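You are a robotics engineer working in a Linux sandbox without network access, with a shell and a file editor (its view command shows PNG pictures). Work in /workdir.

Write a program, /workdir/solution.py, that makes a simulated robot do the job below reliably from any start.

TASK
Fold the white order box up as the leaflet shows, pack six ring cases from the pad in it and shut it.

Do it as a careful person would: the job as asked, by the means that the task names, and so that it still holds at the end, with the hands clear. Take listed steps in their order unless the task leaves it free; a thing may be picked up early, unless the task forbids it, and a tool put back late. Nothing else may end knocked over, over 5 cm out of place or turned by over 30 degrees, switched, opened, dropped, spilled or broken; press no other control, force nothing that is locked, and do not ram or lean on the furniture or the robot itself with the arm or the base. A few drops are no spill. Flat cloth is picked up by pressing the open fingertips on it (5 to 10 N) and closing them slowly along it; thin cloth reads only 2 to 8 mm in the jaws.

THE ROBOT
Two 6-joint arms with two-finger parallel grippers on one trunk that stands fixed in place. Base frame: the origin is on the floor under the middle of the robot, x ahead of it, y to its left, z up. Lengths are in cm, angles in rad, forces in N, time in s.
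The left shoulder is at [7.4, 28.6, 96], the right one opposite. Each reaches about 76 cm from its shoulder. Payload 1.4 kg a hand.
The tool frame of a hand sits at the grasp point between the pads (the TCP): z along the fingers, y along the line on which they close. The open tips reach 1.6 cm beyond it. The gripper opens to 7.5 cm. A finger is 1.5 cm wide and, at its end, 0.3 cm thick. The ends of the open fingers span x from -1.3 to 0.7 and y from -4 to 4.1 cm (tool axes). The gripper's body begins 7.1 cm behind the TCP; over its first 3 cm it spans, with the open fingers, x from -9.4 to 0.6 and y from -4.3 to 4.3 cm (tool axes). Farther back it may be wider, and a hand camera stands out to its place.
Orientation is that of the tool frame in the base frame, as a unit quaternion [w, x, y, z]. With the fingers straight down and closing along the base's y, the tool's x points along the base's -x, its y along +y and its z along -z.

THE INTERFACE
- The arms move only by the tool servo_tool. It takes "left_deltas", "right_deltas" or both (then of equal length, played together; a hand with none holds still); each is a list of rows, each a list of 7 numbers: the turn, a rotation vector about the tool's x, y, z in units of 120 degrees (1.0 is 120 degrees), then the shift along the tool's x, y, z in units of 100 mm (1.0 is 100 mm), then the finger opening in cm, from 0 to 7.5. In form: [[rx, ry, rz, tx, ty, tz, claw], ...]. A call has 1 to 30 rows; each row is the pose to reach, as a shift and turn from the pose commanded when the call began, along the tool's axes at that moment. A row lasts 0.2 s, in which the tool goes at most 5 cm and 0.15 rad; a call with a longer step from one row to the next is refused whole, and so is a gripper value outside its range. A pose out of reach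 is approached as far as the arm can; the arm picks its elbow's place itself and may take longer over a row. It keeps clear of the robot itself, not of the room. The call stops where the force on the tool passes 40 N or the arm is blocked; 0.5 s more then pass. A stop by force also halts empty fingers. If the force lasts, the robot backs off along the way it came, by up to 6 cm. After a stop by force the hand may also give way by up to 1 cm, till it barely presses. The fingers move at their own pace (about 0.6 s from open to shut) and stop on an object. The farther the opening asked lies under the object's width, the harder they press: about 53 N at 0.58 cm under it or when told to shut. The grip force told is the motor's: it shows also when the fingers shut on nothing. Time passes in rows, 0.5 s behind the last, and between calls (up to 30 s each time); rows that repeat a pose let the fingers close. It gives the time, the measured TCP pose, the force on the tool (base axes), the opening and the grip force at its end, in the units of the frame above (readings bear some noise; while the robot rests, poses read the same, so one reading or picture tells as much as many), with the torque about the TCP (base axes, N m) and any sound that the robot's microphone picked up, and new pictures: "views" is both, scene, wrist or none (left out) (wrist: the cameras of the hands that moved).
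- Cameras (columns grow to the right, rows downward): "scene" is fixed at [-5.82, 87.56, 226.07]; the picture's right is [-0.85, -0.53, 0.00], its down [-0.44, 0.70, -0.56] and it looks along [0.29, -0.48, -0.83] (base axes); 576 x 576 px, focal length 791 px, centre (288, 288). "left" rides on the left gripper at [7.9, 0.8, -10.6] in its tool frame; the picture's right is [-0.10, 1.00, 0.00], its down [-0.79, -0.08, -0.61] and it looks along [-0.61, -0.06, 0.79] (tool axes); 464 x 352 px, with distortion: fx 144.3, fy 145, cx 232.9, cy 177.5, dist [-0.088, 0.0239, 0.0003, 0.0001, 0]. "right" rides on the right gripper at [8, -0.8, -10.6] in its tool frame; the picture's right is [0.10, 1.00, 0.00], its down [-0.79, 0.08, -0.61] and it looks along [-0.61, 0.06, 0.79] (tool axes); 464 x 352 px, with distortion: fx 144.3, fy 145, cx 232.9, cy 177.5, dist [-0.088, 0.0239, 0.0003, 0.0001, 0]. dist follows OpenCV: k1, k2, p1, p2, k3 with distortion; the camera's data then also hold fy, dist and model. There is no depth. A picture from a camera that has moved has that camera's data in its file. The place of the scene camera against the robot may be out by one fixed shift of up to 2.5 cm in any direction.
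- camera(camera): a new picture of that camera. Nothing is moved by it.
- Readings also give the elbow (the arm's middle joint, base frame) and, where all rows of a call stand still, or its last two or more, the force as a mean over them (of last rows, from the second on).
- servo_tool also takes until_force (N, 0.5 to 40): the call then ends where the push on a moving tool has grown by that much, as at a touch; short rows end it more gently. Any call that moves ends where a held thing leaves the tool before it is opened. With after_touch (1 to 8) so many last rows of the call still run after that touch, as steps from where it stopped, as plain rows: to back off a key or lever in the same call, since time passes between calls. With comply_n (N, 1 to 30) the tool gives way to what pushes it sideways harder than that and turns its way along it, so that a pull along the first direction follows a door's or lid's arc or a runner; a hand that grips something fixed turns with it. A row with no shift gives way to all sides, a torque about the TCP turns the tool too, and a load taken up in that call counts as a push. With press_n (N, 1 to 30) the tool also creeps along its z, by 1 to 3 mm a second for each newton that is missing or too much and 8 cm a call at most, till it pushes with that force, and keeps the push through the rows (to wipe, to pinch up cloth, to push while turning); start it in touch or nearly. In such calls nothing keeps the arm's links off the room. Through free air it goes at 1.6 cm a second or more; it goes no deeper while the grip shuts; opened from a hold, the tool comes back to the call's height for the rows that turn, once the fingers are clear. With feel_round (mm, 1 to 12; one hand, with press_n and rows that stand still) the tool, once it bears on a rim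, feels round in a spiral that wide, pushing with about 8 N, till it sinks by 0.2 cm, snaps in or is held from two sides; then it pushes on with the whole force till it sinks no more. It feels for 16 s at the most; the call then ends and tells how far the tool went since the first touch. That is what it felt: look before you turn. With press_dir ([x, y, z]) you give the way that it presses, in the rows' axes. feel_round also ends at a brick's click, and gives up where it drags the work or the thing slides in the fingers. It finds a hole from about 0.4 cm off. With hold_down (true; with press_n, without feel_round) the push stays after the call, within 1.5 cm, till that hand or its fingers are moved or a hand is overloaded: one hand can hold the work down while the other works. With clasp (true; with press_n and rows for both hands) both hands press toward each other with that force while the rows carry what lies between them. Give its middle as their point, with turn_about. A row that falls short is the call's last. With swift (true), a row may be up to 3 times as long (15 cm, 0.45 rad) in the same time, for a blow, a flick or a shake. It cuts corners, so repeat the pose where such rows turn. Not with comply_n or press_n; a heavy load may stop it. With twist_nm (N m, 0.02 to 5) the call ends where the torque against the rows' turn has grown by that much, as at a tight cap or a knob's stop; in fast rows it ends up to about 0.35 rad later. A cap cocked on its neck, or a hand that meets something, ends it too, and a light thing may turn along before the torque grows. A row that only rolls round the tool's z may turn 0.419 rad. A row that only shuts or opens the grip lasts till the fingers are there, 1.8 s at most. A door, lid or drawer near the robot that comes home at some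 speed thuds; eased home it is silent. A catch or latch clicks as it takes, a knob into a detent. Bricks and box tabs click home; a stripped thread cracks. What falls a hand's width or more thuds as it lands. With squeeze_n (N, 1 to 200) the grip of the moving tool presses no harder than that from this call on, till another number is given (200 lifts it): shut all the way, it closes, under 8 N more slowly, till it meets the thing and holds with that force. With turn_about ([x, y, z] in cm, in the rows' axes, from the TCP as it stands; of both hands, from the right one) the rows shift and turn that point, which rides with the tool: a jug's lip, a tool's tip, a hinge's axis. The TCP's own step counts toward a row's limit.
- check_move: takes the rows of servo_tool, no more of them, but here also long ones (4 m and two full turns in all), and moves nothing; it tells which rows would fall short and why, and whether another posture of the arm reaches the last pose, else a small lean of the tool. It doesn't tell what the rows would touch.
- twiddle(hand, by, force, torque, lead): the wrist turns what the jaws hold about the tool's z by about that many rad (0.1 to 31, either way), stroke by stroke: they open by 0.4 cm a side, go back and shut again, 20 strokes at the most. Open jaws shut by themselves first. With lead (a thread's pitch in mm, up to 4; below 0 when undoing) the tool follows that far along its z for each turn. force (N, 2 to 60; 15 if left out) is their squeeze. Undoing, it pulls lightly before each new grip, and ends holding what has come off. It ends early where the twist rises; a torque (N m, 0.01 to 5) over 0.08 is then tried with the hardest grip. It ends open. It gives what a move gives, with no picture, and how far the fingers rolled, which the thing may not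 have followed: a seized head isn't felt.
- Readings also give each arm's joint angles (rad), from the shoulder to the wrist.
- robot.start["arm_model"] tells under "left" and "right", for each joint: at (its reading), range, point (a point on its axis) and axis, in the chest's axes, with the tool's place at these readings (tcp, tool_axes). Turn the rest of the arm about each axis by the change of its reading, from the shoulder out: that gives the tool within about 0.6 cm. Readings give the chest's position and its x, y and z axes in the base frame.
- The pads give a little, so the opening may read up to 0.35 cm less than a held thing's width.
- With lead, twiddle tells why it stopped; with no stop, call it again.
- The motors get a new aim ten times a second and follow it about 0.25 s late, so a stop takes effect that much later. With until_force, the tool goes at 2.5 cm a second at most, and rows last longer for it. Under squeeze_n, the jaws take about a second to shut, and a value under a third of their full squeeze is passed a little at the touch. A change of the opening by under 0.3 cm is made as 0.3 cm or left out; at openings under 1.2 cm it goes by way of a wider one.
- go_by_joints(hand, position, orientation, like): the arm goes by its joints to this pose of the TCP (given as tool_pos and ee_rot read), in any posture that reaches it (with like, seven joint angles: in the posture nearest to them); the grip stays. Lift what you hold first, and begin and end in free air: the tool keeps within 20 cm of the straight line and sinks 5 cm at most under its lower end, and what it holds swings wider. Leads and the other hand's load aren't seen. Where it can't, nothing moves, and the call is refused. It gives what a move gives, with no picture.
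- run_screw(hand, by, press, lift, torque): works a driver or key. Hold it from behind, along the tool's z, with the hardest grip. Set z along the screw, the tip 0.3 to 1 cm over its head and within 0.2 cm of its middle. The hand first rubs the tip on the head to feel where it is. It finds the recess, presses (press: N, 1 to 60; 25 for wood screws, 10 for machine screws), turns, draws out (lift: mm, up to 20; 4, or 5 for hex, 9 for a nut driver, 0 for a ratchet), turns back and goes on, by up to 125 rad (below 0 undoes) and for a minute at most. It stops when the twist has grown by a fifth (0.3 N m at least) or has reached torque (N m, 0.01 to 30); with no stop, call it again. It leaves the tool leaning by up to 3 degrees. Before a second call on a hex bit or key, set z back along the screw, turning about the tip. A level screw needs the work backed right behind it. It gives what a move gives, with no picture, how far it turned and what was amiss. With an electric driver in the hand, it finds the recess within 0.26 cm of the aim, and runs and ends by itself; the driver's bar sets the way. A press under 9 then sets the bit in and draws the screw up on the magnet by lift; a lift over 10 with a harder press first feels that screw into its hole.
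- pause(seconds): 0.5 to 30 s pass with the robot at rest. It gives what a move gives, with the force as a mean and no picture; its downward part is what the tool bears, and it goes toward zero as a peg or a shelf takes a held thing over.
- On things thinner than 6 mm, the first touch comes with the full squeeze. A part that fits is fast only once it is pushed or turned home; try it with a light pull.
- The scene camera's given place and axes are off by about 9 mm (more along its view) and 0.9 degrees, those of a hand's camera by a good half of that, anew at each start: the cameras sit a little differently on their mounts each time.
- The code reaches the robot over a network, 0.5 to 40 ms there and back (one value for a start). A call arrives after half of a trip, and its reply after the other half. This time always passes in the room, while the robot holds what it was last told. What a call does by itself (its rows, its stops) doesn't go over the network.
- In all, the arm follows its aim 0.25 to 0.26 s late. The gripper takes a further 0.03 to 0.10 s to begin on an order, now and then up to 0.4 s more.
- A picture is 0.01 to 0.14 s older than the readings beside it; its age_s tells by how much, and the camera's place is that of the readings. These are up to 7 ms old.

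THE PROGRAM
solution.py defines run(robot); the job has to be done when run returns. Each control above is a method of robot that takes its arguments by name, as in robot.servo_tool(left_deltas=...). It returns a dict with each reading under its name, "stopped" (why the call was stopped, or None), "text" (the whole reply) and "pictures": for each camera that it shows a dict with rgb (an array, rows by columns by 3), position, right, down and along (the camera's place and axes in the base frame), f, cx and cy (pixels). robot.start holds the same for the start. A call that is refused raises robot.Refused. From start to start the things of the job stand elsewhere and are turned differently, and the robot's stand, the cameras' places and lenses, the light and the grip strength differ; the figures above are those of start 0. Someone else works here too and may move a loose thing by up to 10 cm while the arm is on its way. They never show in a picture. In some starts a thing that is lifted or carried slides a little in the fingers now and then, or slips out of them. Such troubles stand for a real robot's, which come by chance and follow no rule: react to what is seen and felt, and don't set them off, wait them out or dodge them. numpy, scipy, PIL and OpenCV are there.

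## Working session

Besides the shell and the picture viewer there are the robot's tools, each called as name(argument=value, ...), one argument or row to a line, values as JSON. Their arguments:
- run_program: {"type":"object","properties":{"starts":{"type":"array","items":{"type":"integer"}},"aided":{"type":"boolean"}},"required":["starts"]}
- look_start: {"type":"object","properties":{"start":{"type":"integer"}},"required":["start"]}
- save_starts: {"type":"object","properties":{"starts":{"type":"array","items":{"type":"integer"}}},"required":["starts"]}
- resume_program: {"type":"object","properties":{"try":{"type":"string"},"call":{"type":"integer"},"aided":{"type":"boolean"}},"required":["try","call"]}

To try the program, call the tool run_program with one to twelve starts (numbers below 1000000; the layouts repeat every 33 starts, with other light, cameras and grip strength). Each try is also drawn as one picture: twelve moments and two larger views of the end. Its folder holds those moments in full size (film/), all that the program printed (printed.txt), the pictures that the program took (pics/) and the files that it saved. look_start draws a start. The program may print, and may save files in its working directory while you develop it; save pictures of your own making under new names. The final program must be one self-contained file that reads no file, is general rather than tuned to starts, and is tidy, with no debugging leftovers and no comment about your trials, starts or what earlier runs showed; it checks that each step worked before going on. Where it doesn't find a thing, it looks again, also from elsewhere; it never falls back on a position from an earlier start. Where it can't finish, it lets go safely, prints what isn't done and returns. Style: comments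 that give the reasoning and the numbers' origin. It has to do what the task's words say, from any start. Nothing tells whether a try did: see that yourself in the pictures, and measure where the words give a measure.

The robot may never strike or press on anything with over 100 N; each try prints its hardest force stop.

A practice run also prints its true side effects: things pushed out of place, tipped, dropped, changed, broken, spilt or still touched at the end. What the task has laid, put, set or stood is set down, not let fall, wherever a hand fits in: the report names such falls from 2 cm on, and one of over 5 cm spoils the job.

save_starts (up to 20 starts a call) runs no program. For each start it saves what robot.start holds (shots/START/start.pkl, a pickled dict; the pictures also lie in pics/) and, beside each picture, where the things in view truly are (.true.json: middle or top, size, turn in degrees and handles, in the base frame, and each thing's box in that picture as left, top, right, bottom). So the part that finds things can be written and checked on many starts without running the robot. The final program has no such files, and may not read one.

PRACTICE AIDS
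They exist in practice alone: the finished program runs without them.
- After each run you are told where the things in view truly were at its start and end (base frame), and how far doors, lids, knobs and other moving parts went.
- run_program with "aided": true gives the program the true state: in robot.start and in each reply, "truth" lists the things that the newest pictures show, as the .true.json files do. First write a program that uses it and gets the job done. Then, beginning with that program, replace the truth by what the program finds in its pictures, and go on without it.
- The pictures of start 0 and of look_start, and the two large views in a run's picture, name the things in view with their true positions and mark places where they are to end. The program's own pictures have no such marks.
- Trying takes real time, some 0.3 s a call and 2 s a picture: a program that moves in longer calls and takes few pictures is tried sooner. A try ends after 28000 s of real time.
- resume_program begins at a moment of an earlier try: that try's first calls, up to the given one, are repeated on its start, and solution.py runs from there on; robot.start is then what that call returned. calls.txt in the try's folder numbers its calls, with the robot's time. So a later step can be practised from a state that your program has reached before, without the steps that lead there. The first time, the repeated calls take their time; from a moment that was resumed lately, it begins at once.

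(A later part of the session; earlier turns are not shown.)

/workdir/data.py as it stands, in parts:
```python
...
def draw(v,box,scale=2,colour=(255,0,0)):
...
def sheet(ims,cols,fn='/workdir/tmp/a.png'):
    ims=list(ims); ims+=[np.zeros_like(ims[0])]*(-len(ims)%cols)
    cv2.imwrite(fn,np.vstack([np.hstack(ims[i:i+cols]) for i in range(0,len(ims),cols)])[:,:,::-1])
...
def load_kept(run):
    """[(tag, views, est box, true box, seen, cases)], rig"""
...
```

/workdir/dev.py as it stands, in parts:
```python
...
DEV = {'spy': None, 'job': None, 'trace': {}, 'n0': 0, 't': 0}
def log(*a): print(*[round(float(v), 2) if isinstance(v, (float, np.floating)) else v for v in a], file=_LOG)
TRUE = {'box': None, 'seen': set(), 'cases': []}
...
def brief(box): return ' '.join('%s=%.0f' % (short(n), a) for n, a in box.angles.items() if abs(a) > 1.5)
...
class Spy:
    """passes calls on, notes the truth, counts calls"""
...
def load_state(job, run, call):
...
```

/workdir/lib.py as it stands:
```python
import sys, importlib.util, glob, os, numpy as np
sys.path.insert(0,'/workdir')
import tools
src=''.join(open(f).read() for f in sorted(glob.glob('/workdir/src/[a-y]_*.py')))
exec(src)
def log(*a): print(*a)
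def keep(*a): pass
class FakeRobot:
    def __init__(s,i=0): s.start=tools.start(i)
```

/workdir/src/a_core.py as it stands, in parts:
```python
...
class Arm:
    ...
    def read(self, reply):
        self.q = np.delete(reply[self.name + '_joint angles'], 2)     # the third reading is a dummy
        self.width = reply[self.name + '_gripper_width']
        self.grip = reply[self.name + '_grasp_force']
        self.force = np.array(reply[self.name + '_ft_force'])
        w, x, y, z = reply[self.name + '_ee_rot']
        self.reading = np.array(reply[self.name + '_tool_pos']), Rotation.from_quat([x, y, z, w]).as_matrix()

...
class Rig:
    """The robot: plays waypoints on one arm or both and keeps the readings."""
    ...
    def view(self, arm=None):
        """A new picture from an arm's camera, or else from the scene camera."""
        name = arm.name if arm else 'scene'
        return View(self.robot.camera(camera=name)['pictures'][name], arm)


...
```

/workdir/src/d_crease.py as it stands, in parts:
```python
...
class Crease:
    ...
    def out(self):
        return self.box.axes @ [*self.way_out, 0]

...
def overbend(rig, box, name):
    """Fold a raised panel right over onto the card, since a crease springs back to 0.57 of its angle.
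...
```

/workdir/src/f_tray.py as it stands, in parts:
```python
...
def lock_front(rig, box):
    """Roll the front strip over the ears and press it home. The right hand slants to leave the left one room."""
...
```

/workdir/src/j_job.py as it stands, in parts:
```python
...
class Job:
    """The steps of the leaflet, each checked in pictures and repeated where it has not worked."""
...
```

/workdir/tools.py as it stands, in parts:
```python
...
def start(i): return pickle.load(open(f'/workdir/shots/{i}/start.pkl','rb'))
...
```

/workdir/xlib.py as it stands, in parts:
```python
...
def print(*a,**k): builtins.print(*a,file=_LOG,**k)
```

```bash
cd /workdir; ls runs/087_start44 runs/087_start44/film; ls runs/087_start44/pics | wc -l; sed -n '376,402p' runs/087_start44/calls.txt | cut -c1-200; cat data.py | head -60; nproc
```

```text
runs/087_start44:
calls.txt
film
film.png
kept.pkl
log.txt
pics
printed.txt
solution.py
states.pkl

runs/087_start44/film:
00_0s.png
01_31s.png
02_55s.png
03_97s.png
04_124s.png
05_187s.png
06_237s.png
07_333s.png
08_412s.png
09_575s.png
10_676s.png
11_771s.png
236
376 518.7 s camera
377 522.8 s servo_tool
378 525.6 s servo_tool
379 525.6 s check_move
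380 527.4 s servo_tool
381 530.2 s servo_tool
382 530.2 s check_move
383 533.0 s servo_tool
384 538.7 s servo_tool
385 540.5 s servo_tool
386 542.6 s servo_tool
387 542.6 s check_move
388 542.7 s check_move
389 543.9 s servo_tool
390 546.3 s servo_tool
391 548.4 s servo_tool
392 550.4 s servo_tool
393 551.1 s servo_tool
394 553.4 s servo_tool
395 553.5 s check_move
396 555.8 s servo_tool
397 555.8 s camera
398 555.9 s check_move
399 557.0 s servo_tool
400 557.0 s camera
401 560.5 s check_move
402 561.6 s servo_tool
# offline access to the pictures with truth
exec(open('/workdir/lib.py').read())
import pickle
def load_run(run):
    D=pickle.load(open(f'/workdir/runs/{run}/data.pkl','rb')); st=int(run.split('start')[1])
    rig=Rig(FakeRobot(st))
    fs=[f'/workdir/runs/{run}/state.pkl']+sorted(glob.glob(f'/workdir/runs/*_start{st}/state.pkl'))[::-1]
    if st==11: fs=['/workdir/runs/064_start11/state.pkl']
    f=next(f for f in fs if os.path.exists(f))
    for a,v in zip(rig.arms,pickle.load(open(f,'rb'))[1]): a.offsets,a.shift,a.mount=v
    out=[]
    for tag,name,reply,pic,angles,pose in D:
        arm=rig.left if name=='left' else rig.right
        arm.read(reply); v=View(pic,arm); v.width=arm.width
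        seen={t['name'][16:] for t in reply.get('truth',[])}
        out.append((tag,v,Box(*pose,angles),seen))
    return out
def draw(v,box,scale=2,colour=(255,0,0)):
    im=cv2.resize(v.rgb,None,fx=scale,fy=scale,interpolation=cv2.INTER_CUBIC)
    if box is not None:
      for n,(R,t) in box.panel_poses().items():
        o=PANELS[n][3]; P=np.concatenate([np.linspace(a,b,8) for a,b in zip(o,np.roll(o,-1,0))])
        P=np.c_[P,np.full(len(P),CARD/2)]@R.T+t
        ok=((P-v.p)@v.R)[:,2]>1
        for u in (v.project(P[ok])+0.5)*scale: cv2.circle(im,(int(u[0]),int(u[1])),1,colour,-1)
    return im
def sheet(ims,cols,fn='/workdir/tmp/a.png'):
    ims=list(ims); ims+=[np.zeros_like(ims[0])]*(-len(ims)%cols)
    cv2.imwrite(fn,np.vstack([np.hstack(ims[i:i+cols]) for i in range(0,len(ims),cols)])[:,:,::-1])
def draw_fit(c,box,scale=3,crop=None):
    v=c.view; im=cv2.resize(v.rgb,None,fx=scale,fy=scale,interpolation=cv2.INTER_CUBIC)
    P,l,w,_=c.expected(box,PANELS); uv=v.project(P); e=c.at(uv,l)
    for u,ee,ll in zip((uv+0.5)*scale,e,l):
        col=(0,200,0) if ee>0.2 else (255,0,0) if ee<-0.05 else (0,0,255)
        cv2.circle(im,(int(u[0]),int(u[1])),2,col,-1)
    if crop: im=im[crop[1]*scale:crop[3]*scale,crop[0]*scale:crop[2]*scale]
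    return im
def load_kept(run):
    """[(tag, views, est box, true box, seen, cases)], rig"""
    st=int(run.split('start')[1]); rig=Rig(FakeRobot(st%33)); out=[]
    with open(f'/workdir/runs/{run}/kept.pkl','rb') as f:
        while True:
            try: tag,vs,est,true,seen,cases=pickle.load(f)[:6]
            except EOFError: break
            views=[]
            for data,R,p,nudge,name in vs:
                v=View(data); v.R,v.p,v.nudge=R,p,nudge; v.arm=name and getattr(rig,name); views.append(v)
            out.append((tag,views,est and Box(*est),true and Box(*true),seen,cases))
    return out,rig
2
```

```bash
cd /workdir; for s in 46 52 33 39; do echo == $s; grep -v resync runs/087_start$s/log.txt | cut -c1-150 | grep -v BAD | tail -22; done
```

```text
== 46
  #488/669s see 0.50/401 at 41.5 13.6 -1 err 0.0 0.2 0.4 ls=75 rs=82 !lbe=114(100) !lfe=71(87) !rfe=82(91)
#488/669s stand left side
  #497/683s see 0.50/398 at 41.8 13.3 -0 err 0.0 0.2 0.5 ls=75 rs=82 !lbe=114(100) !lfe=71(86)
#497/683s stand left side
  #506/702s see 0.50/396 at 42.1 13.2 -0 err 0.1 0.2 -0.1 ls=95(75) rs=82 !lbe=114(100) !lfe=71(87)
  #513/709s see 0.49/388 at 42.4 13.3 -0 err 0.4 0.3 -0.0 ls=62(75) rs=82 lfe=75(87) rfe=88(91) fw=45 iw=18 !lbe=114(100)
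  #521/720s see 0.50/405 at 42.1 13.1 -0 err 0.1 0.1 -0.1 ls=96(75) rs=81 !lbe=114(100) !lfe=75(87)
  #534/733s see 0.48/341 at 42.6 13.6 -0 err 0.6 0.6 -0.2 ls=56(75) rs=82 lfe=68(87) rfe=68(91) fw=38(45) iw=27(19)
  #542/744s see 0.49/407 at 42.1 13.3 -0 err 0.1 0.3 -0.1 ls=96(75) rs=83 !lbe=114(100) !lfe=68(87) !rfe=68(91)
  #555/757s see 0.49/310 at 42.4 13.6 0 err 0.4 0.6 0.1 ls=58(75) rs=128(81) lfe=43(87) rfe=89 fw=44 iw=17
  #569/770s see 0.50/354 at 42.5 13.6 -0 err 0.5 0.6 -0.0 ls=61(75) rs=81? lfe=-2(87) rfe=86? !lbe=114(100)
#569/770s fold_ear left front ear
  #597/811s see 0.48/297 at 42.4 13.7 -3 err 0.7 0.2 0.1 ls=74 rs=81 lfe=82(87) rfe=91? lbe=100 rbe=93
  #614/835s see 0.51/361 at 42.2 13.6 -3 err 0.5 0.2 0.3 ls=75 rs=82 lfe=83(87) rfe=86(91) fw=46(49) iw=24(19)
#616/842s lock_front
#623/857s press_tabs
  #636/872s see 0.52/327 at 42.1 13.8 -3 err 0.4 0.3 0.2 ls=90(75) rs=128(80) lfe=67(86) rfe=107(91) fw=51(54) iw=49(35) !wt=0(13)
#638/880s lock_front
#645/895s press_tabs
  #658/910s see 0.57/293 at 42.4 17.7 -8 err 0.4 0.1 -0.2 ls=75 rs=128(80) lfe=77(87) rfe=121(92) fw=54 iw=52(37) !wt=0(15)
#660/916s lock_front
#667/931s press_tabs
== 52
place 38.57 28.64 -17.62 -> 41.0 20.72 0
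  #202/248s see 0.59/503 at 38.6 28.6 -18 err 0.1 0.2 0.4 ls=93(68) rs=70
#202/248s carry
  #213/277s see 0.58/486 at 41.4 20.6 -0 err 0.1 0.0 -0.0 ls=93(80) rs=70 !lbe=83(96)
  #227/289s see 0.58/327 at 41.6 20.7 -0 err 0.3 0.1 -0.2 ls=94(80) rs=69 lfe=4(-2) rfe=-0? !lbe=83(96)
#227/289s fold_ear right front ear
  #237/306s see 0.56/325 at 41.4 20.7 0 err 0.1 0.1 0.3 ls=92(80) rs=64 lfe=2? rfe=86? !lbe=83(96)
#237/306s fold_ear left front ear
  #247/325s see 0.59/356 at 41.4 20.7 0 err 0.1 0.1 0.1 ls=70 rs=63 lfe=84 rfe=86? !lbe=83(96)
  #256/334s see 0.64/439 at 41.3 20.8 -0 err 0.1 0.2 -0.1 ls=70 rs=65 !lbe=83(96)
#256/334s stand right side
  #265/348s see 0.62/452 at 41.0 20.9 -1 err 0.0 0.0 -0.5 ls=70 rs=82 !lbe=83(96)
#265/348s stand left side
  #274/363s see 0.62/459 at 41.3 20.9 -1 err -0.0 0.2 0.5 ls=80 rs=81 !lbe=83(96)
  #283/371s see 0.60/373 at 41.5 20.8 -1 err 0.2 0.1 0.5 ls=80 rs=81 lfe=83 rfe=85 fw=1 iw=16? !lbe=83(96)
#284/379s raise_front
  #307/410s see 0.55/339 at 41.6 21.2 -0 err 0.3 0.5 0.5 ls=79 rs=80? lfe=80(85) rfe=83(87) fw=45 iw=20 !lbe=83(96)
#309/418s lock_front
#316/433s press_tabs
  #331/450s see 0.54/323 at 41.9 22.9 -3 err 0.5 0.3 -0.0 ls=99(80) rs=83 lfe=-0(85) rfe=37(87) fw=49(52) iw=61(57) !lbe=83(95)
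  #344/467s see 0.55/261 at 41.7 23.0 -3 err 0.3 0.4 -0.2 ls=80 rs=81 lfe=74? rfe=55? !lbe=83(95)
#344/467s fold_ear right front ear
== 33
#350/472s fold_ear right front ear
  #360/490s see 0.66/340 at 40.1 14.1 -3 err 0.1 -0.2 -0.0 ls=54 rs=69 lfe=2? rfe=1? !rbe=84(-5)
#360/490s fold_ear right front ear
  #370/508s see 0.63/333 at 40.1 14.2 -3 err 0.1 -0.1 0.2 ls=53 rs=51(64) lfe=2? rfe=84? !rbe=84(-5)
#370/508s fold_ear left front ear
  #380/527s see 0.55/352 at 40.1 13.8 -3 err -0.0 -0.5 0.1 ls=54 rs=131(64) lfe=88? rfe=96? !rbe=84(-5)
  #389/536s see 0.62/368 at 40.1 14.1 -3 err 0.0 -0.2 -0.1 ls=53 rs=126(64) !rfe=96(84)
#389/536s stand left side
  #398/551s see 0.55/402 at 40.3 14.0 -3 err 0.1 -0.1 -0.0 ls=94(68) rs=39(64) !rfe=96(84)
#398/551s stand right side
  #407/565s see 0.57/394 at 41.0 14.2 -3 err 0.1 -0.1 0.1 ls=95(67) rs=127(71) !rfe=96(84) !rbe=84(-5)
  #415/572s see 0.52/381 at 41.0 14.2 -2 err 0.1 -0.1 0.7 ls=67 rs=72 lfe=83(86) rfe=82 fw=2 iw=69(14)
  #422/580s see 0.52/377 at 41.1 14.3 -3 err 0.2 0.0 0.3 ls=68 rs=70 !iw=69(14) !rbe=84(-5)
#422/580s stand left side
  #431/595s see 0.53/381 at 41.5 14.2 -3 err 0.1 0.1 0.4 ls=68 rs=70 !iw=69(14) !rbe=84(-5)
#431/595s stand left side
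  #440/610s see 0.53/378 at 41.6 14.1 -2 err 0.1 0.1 0.6 ls=68 rs=71 !iw=69(14) !rbe=84(-5)
#440/610s stand left side
  #449/624s see 0.53/377 at 41.9 13.7 -2 err 0.1 0.0 0.8 ls=68 rs=127(71) !iw=69(14) !rbe=84(-4)
#449/624s stand left side
  #458/639s see 0.53/366 at 42.1 13.6 -2 err 0.1 -0.0 0.7 ls=68 rs=127(71) !iw=69(14) !rbe=84(-4)
#458/639s stand left side
== 39
   STOP stopped in row 5 (left hand): the force on the tool passed its limit at 40 N (the readings are from after the stop); the commanded pose is now
  #373/490s see 0.67/384 at 41.2 26.6 -6 err 0.1 0.4 -0.4 ls=49(17) rs=127(64) lbe=1? rbe=-1?
#373/490s fold_ear right back ear
  #383/506s see 0.62/422 at 41.1 26.4 -7 err 0.0 0.3 -0.2 ls=95(17) rs=65 lbe=-0? rbe=92?
#383/506s fold_ear left back ear
  #393/522s see 0.66/387 at 41.2 26.5 -7 err 0.1 0.4 -0.1 ls=47(17) rs=127(63) lbe=1? rbe=-1?
#393/522s fold_ear right back ear
  #403/538s see 0.67/376 at 41.2 26.4 -8 err 0.1 0.4 -0.5 ls=38(17) rs=127(63) lbe=2? rbe=-1?
#403/538s fold_ear right back ear
  #425/572s see 0.66/389 at 41.2 26.4 -8 err 0.1 0.5 -0.8 ls=36(17) rs=127(63) lbe=2? rbe=-1(91)
#425/572s fold_ear right back ear
  #435/588s see 0.67/377 at 41.2 26.1 -8 err 0.1 0.3 -0.5 ls=39(17) rs=66 lbe=3? rbe=92?
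#435/588s fold_ear left back ear
   STOP stopped in row 4 (left hand): the force on the tool passed its limit at 40 N (the readings are from after the stop); the commanded pose is now
  #447/599s see 0.67/384 at 41.2 26.2 -7 err 0.0 0.4 -0.1 ls=51(17) rs=126(64) lbe=1? rbe=-2?
#447/599s fold_ear right back ear
  #457/615s see 0.61/424 at 41.2 26.0 -8 err 0.0 0.3 -0.9 ls=96(17) rs=65 lbe=0? rbe=92?
#457/615s fold_ear left back ear
  #467/632s see 0.66/390 at 41.3 26.1 -8 err 0.1 0.4 -0.7 ls=50(17) rs=127(63) lbe=0? rbe=-1?
#467/632s fold_ear right back ear
  #477/648s see 0.66/374 at 41.2 26.1 -8 err 0.0 0.5 -1.0 ls=38(17) rs=127(63) lbe=2? rbe=-1?
#477/648s fold_ear right back ear
```

```bash
cd /workdir; cat > t60.py <<'E'
exec(open('/workdir/data.py').read())
import sys
run=sys.argv[1]; idx=[int(a) for a in sys.argv[2:]]
K,rig=load_kept(run)
if not idx:
    with open(f'/workdir/runs/{run}/kept.pkl','rb') as f:
        i=0; out=[]
        while True:
            try: it=pickle.load(f)
            except EOFError: break
            out.append('%d:%s'%(i,it[6])); i+=1
    print(' '.join(out))
else:
    sheet([draw(v,None,1.7) for i in idx for v in K[i][1][:2]],2)
E
python t60.py 087_start44
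```

```text
0:#65/66s 1:#79/75s 2:#90/94s 3:#98/103s 4:#108/117s 5:#116/125s 6:#127/144s 7:#135/151s 8:#146/180s 9:#152/183s 10:#162/201s 11:#175/225s 12:#181/228s 13:#191/242s 14:#206/255s 15:#216/272s 16:#226/288s 17:#236/303s 18:#246/318s 19:#263/337s 20:#273/355s 21:#283/375s 22:#289/381s 23:#299/398s 24:#309/417s 25:#318/426s 26:#327/440s 27:#336/457s 28:#345/474s 29:#353/482s 30:#370/513s 31:#376/519s 32:#400/557s 33:#406/563s 34:#420/579s 35:#430/599s 36:#440/617s 37:#446/622s 38:#457/637s 39:#474/666s 40:#488/684s 41:#498/701s 42:#509/715s 43:#515/721s 44:#530/738s 45:#536/743s 46:#542/750s 47:#548/758s
```

```bash
cd /workdir; python t60.py 087_start44 14 30 32
```

```text
(no output)
```

View /workdir/tmp/a.png

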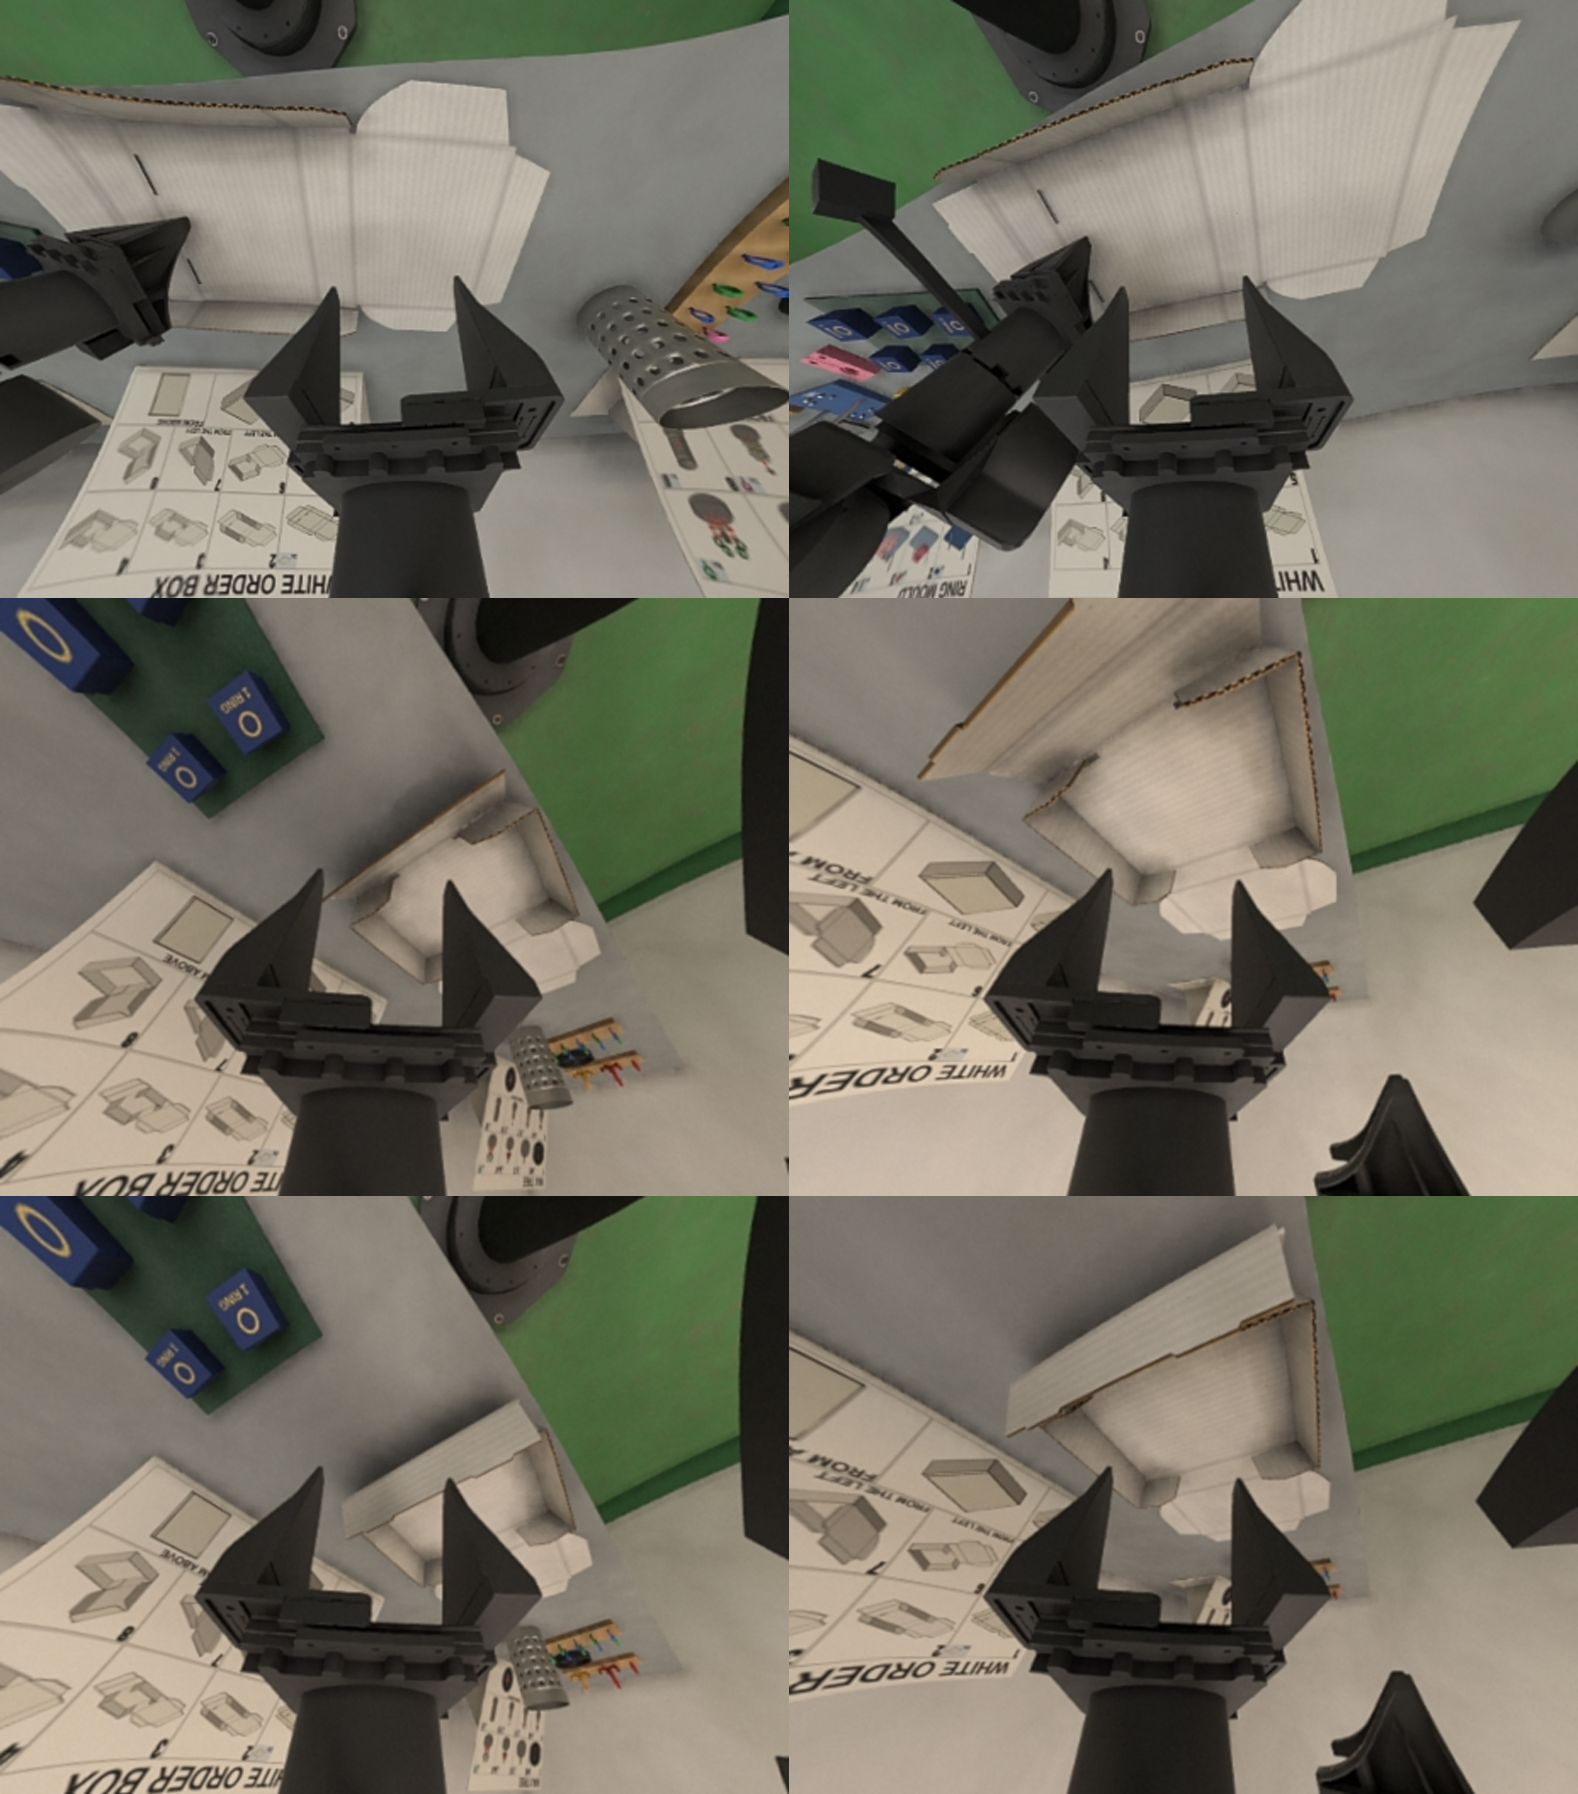

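```bash
cd /workdir; cat mk.sh; cat > exp41.py <<'E'


def run(robot):
    job = Job(Rig(Spy(robot))); rig = job.rig
    t = robot.start['t']
    if t < 200:
        load_state(job, '087_start44', 135)
        rig.view()
        DEV['trace'] = {'overbend': 1}
        overbend(rig, job.box, 'left side')
    else:
        load_state(job, '087_start52', 309)
        rig.view()
        DEV['trace'] = {'lock_front': 1, 'press_tabs': 2}
        log(brief(job.box), '|', brief(TRUE['box']), TRUE['seen'])
        lock_front(rig, job.box)
    log(brief(TRUE['box']))
E
./mk.sh exp41.py
```

```text
#!/bin/bash
# dev build: library + dev hooks + experiment
cat src/[a-y]_*.py dev.py $1 > solution.py; python3 -m py_compile solution.py
```

resume_program(
  try="runs/087_start44",
  call=135,
  aided=true,
)

```text
start 44: the program ran to its end; ended at 198 s after 42 calls; force stops 0; side effects: none; picture: runs/088_start44/film.png
truly, at the start (base frame, cm): white order box middle [46.7, 11.7, 75.1], turned 11.0 degrees; ring case middle [47.0, -24.7, 76.9], turned -17.0 degrees; white order box inside top [46.6, 11.8, 75.3], turned 11.0 degrees; ring case middle [44.4, -32.8, 76.9], turned -22.0 degrees; ring case middle [49.6, -16.6, 76.9], turned -14.0 degrees; ring case middle [42.0, -14.2, 76.9], turned -21.0 degrees; ring case middle [36.8, -30.4, 76.9], turned -15.0 degrees; ring case middle [39.4, -22.3, 76.9], turned -13.0 degrees; white order box left side middle [34.3, 9.2, 75.1], turned to 0.0 degrees (shut 90.0, open 0.0); white order box left front ear middle [36.4, -1.3, 75.1], turned to -0.0 degrees (shut 90.0, open 0.0); pad middle [43.2, -23.5, 75.3], turned -18.0 degrees; white order box left back ear middle [32.2, 19.6, 75.1], turned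 to 0.0 degrees (shut 90.0, open 0.0); white order box front wall middle [48.7, 1.3, 75.1], turned to -0.0 degrees (shut 90.0, open 0.0); white order box wall top middle [49.3, -1.5, 75.1], turned to 0.0 degrees (shut 90.0, open 0.0); white order box inner wall middle [49.8, -4.2, 75.1], turned to 0.0 degrees (shut 90.0, open 0.0); pink mould half middle [42.5, -45.0, 75.8], turned -84.0 degrees
truly, at the end (base frame, cm): white order box middle [41.2, 14.3, 75.2], turned -7.0 degrees; ring case middle [47.0, -24.7, 76.9], turned -17.0 degrees; white order box inside top [41.3, 14.5, 75.3], turned -7.0 degrees; ring case middle [44.4, -32.8, 76.9], turned -22.0 degrees; ring case middle [49.6, -16.6, 76.9], turned -14.0 degrees; ring case middle [42.0, -14.2, 76.9], turned -21.0 degrees; ring case middle [36.8, -30.4, 76.9], turned -15.0 degrees; ring case middle [39.4, -22.3, 76.9], turned -13.0 degrees; white order box left side middle [31.1, 15.5, 77.6], turned to 88.5 degrees (shut 90.0, open 0.0); white order box left back ear middle [31.6, 25.9, 77.6], turned to -15.6 degrees (shut 90.0, open 0.0); white order box back wall middle [42.5, 24.8, 75.2], turned to -0.1 degrees (shut 90.0, open 0.0); white order box left front ear middle [29.1, 5.0, 77.6], turned to -15.4 degrees (shut 90.0, open 0.0); white order box left lid wing middle [32.1, 36.5, 75.2], turned to 0.1 degrees (shut 90.0, open 0.0); white order box front wall middle [40.0, 3.7, 75.2], turned to 0.2 degrees (shut 90.0, open 0.0); white order box lid middle [43.6, 34.9, 75.1], turned to 0.1 degrees (shut 90.0, open 0.0); white order box wall top middle [39.7, 1.0, 75.2], turned to -0.0 degrees (shut 90.0, open 0.0)
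truly, parts that move: white order box left side turns from 90 (shut) to 0 (open) degrees: 0 at the start, 0 to 151.3 on the way, 88.5 at the end; white order box left front ear turns from 90 (shut) to 0 (open) degrees: -0 at the start, -39.2 to 0.3 on the way, -15.4 at the end; white order box left back ear turns from 90 (shut) to 0 (open) degrees: 0 at the start, -39.6 to 0.9 on the way, -15.6 at the end; white order box front wall turns from 90 (shut) to 0 (open) degrees: -0 at the start, -0 to 0.9 on the way, 0.2 at the end; white order box wall top turns from 90 (shut) to 0 (open) degrees: 0 at the start, -0.1 to 0 on the way, -0 at the end; white order box inner wall turns from 90 (shut) to 0 (open) degrees: 0 at the start, 0 to 0.1 on the way, -0 at the end; white order box left lid wing turns from 90 (shut) to 0 (open) degrees: 0 at the start, 0 to 0.1 on the way, 0.1 at the end; white order box lid flap turns from 90 (shut) to 0 (open) degrees: 0 at the start, 0 to 0.1 on the way, 0.1 at the end
```

resume_program(
  try="runs/087_start52",
  call=309,
  aided=true,
)

```text
start 52: the program ran to its end; ended at 464 s after 44 calls; force stops 0; side effects: none; picture: runs/089_start52/film.png
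truly, at the start (base frame, cm): white order box middle [38.9, 27.6, 75.1], turned -16.0 degrees; ring case middle [42.6, -25.0, 76.9], turned 162.0 degrees; white order box inside top [38.9, 27.7, 75.3], turned -16.0 degrees; ring case middle [39.4, -6.5, 76.9], turned 161.0 degrees; ring case middle [44.9, -16.8, 76.9], turned 170.0 degrees; ring case middle [34.9, -22.9, 76.9], turned 169.0 degrees; ring case middle [37.2, -14.7, 76.9], turned 166.0 degrees; ring case middle [47.1, -8.6, 76.9], turned 168.0 degrees; pad middle [41.0, -15.7, 75.3], turned 165.0 degrees; white order box inner wall middle [34.3, 12.1, 75.1], turned to 0.0 degrees (shut 90.0, open 0.0); white order box wall top middle [35.1, 14.7, 75.1], turned to -0.0 degrees (shut 90.0, open 0.0); white order box front wall middle [35.9, 17.4, 75.1], turned to -0.0 degrees (shut 90.0, open 0.0); white order box left front ear middle [23.8, 20.8, 75.1], turned to -0.0 degrees (shut 90.0, open 0.0); pink mould half middle [32.5, -40.0, 75.8], turned -84.0 degrees; white order box right front ear middle [47.9, 13.7, 75.1], turned to -0.0 degrees (shut 90.0, open 0.0); yellow mould half middle [45.5, -40.0, 75.8], turned -95.0 degrees
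truly, at the end (base frame, cm): white order box middle [41.1, 21.3, 75.1], turned -2.0 degrees; ring case middle [42.6, -25.0, 76.9], turned 162.0 degrees; white order box inside top [41.2, 21.5, 75.3], turned -2.0 degrees; ring case middle [39.4, -6.5, 76.9], turned 161.0 degrees; ring case middle [44.9, -16.8, 76.9], turned 170.0 degrees; ring case middle [34.9, -22.9, 76.9], turned 169.0 degrees; ring case middle [37.2, -14.7, 76.9], turned 166.0 degrees; ring case middle [47.1, -8.6, 76.9], turned 168.0 degrees; white order box right back ear middle [49.2, 28.7, 78.0], turned to 94.4 degrees (shut 90.0, open 0.0); white order box right side middle [51.7, 21.1, 77.6], turned to 81.3 degrees (shut 90.0, open 0.0); white order box inner wall middle [40.9, 11.8, 81.1], turned to 76.2 degrees (shut 90.0, open 0.0); white order box left front ear middle [33.2, 13.5, 78.1], turned to 85.0 degrees (shut 90.0, open 0.0); white order box wall top middle [40.8, 10.0, 79.3], turned to 13.4 degrees (shut 90.0, open 0.0); white order box right front ear middle [48.6, 13.2, 78.0], turned to 86.9 degrees (shut 90.0, open 0.0); white order box front wall middle [40.9, 11.7, 77.1], turned to 52.0 degrees (shut 90.0, open 0.0); white order box back wall middle [41.4, 32.0, 75.1], turned to -0.0 degrees (shut 90.0, open 0.0)
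truly, parts that move: white order box inner wall turns from 90 (shut) to 0 (open) degrees: 0 at the start, 0 to 127.7 on the way, 76.2 at the end; white order box wall top turns from 90 (shut) to 0 (open) degrees: -0 at the start, -0.7 to 28.7 on the way, 13.4 at the end; white order box front wall turns from 90 (shut) to 0 (open) degrees: -0 at the start, -0.9 to 92.1 on the way, 52 at the end; white order box left front ear turns from 90 (shut) to 0 (open) degrees: -0 at the start, -2.3 to 153.3 on the way, 85 at the end; white order box right front ear turns from 90 (shut) to 0 (open) degrees: -0 at the start, -5 to 157 on the way, 86.9 at the end; white order box left back ear turns from 90 (shut) to 0 (open) degrees: 0 at the start, -2.4 to 172 on the way, 95.4 at the end; white order box left side turns from 90 (shut) to 0 (open) degrees: 0 at the start, 0 to 137.5 on the way, 87.3 at the end; white order box back wall turns from 90 (shut) to 0 (open) degrees: -0 at the start, -0.2 to 0.5 on the way, -0 at the end
```

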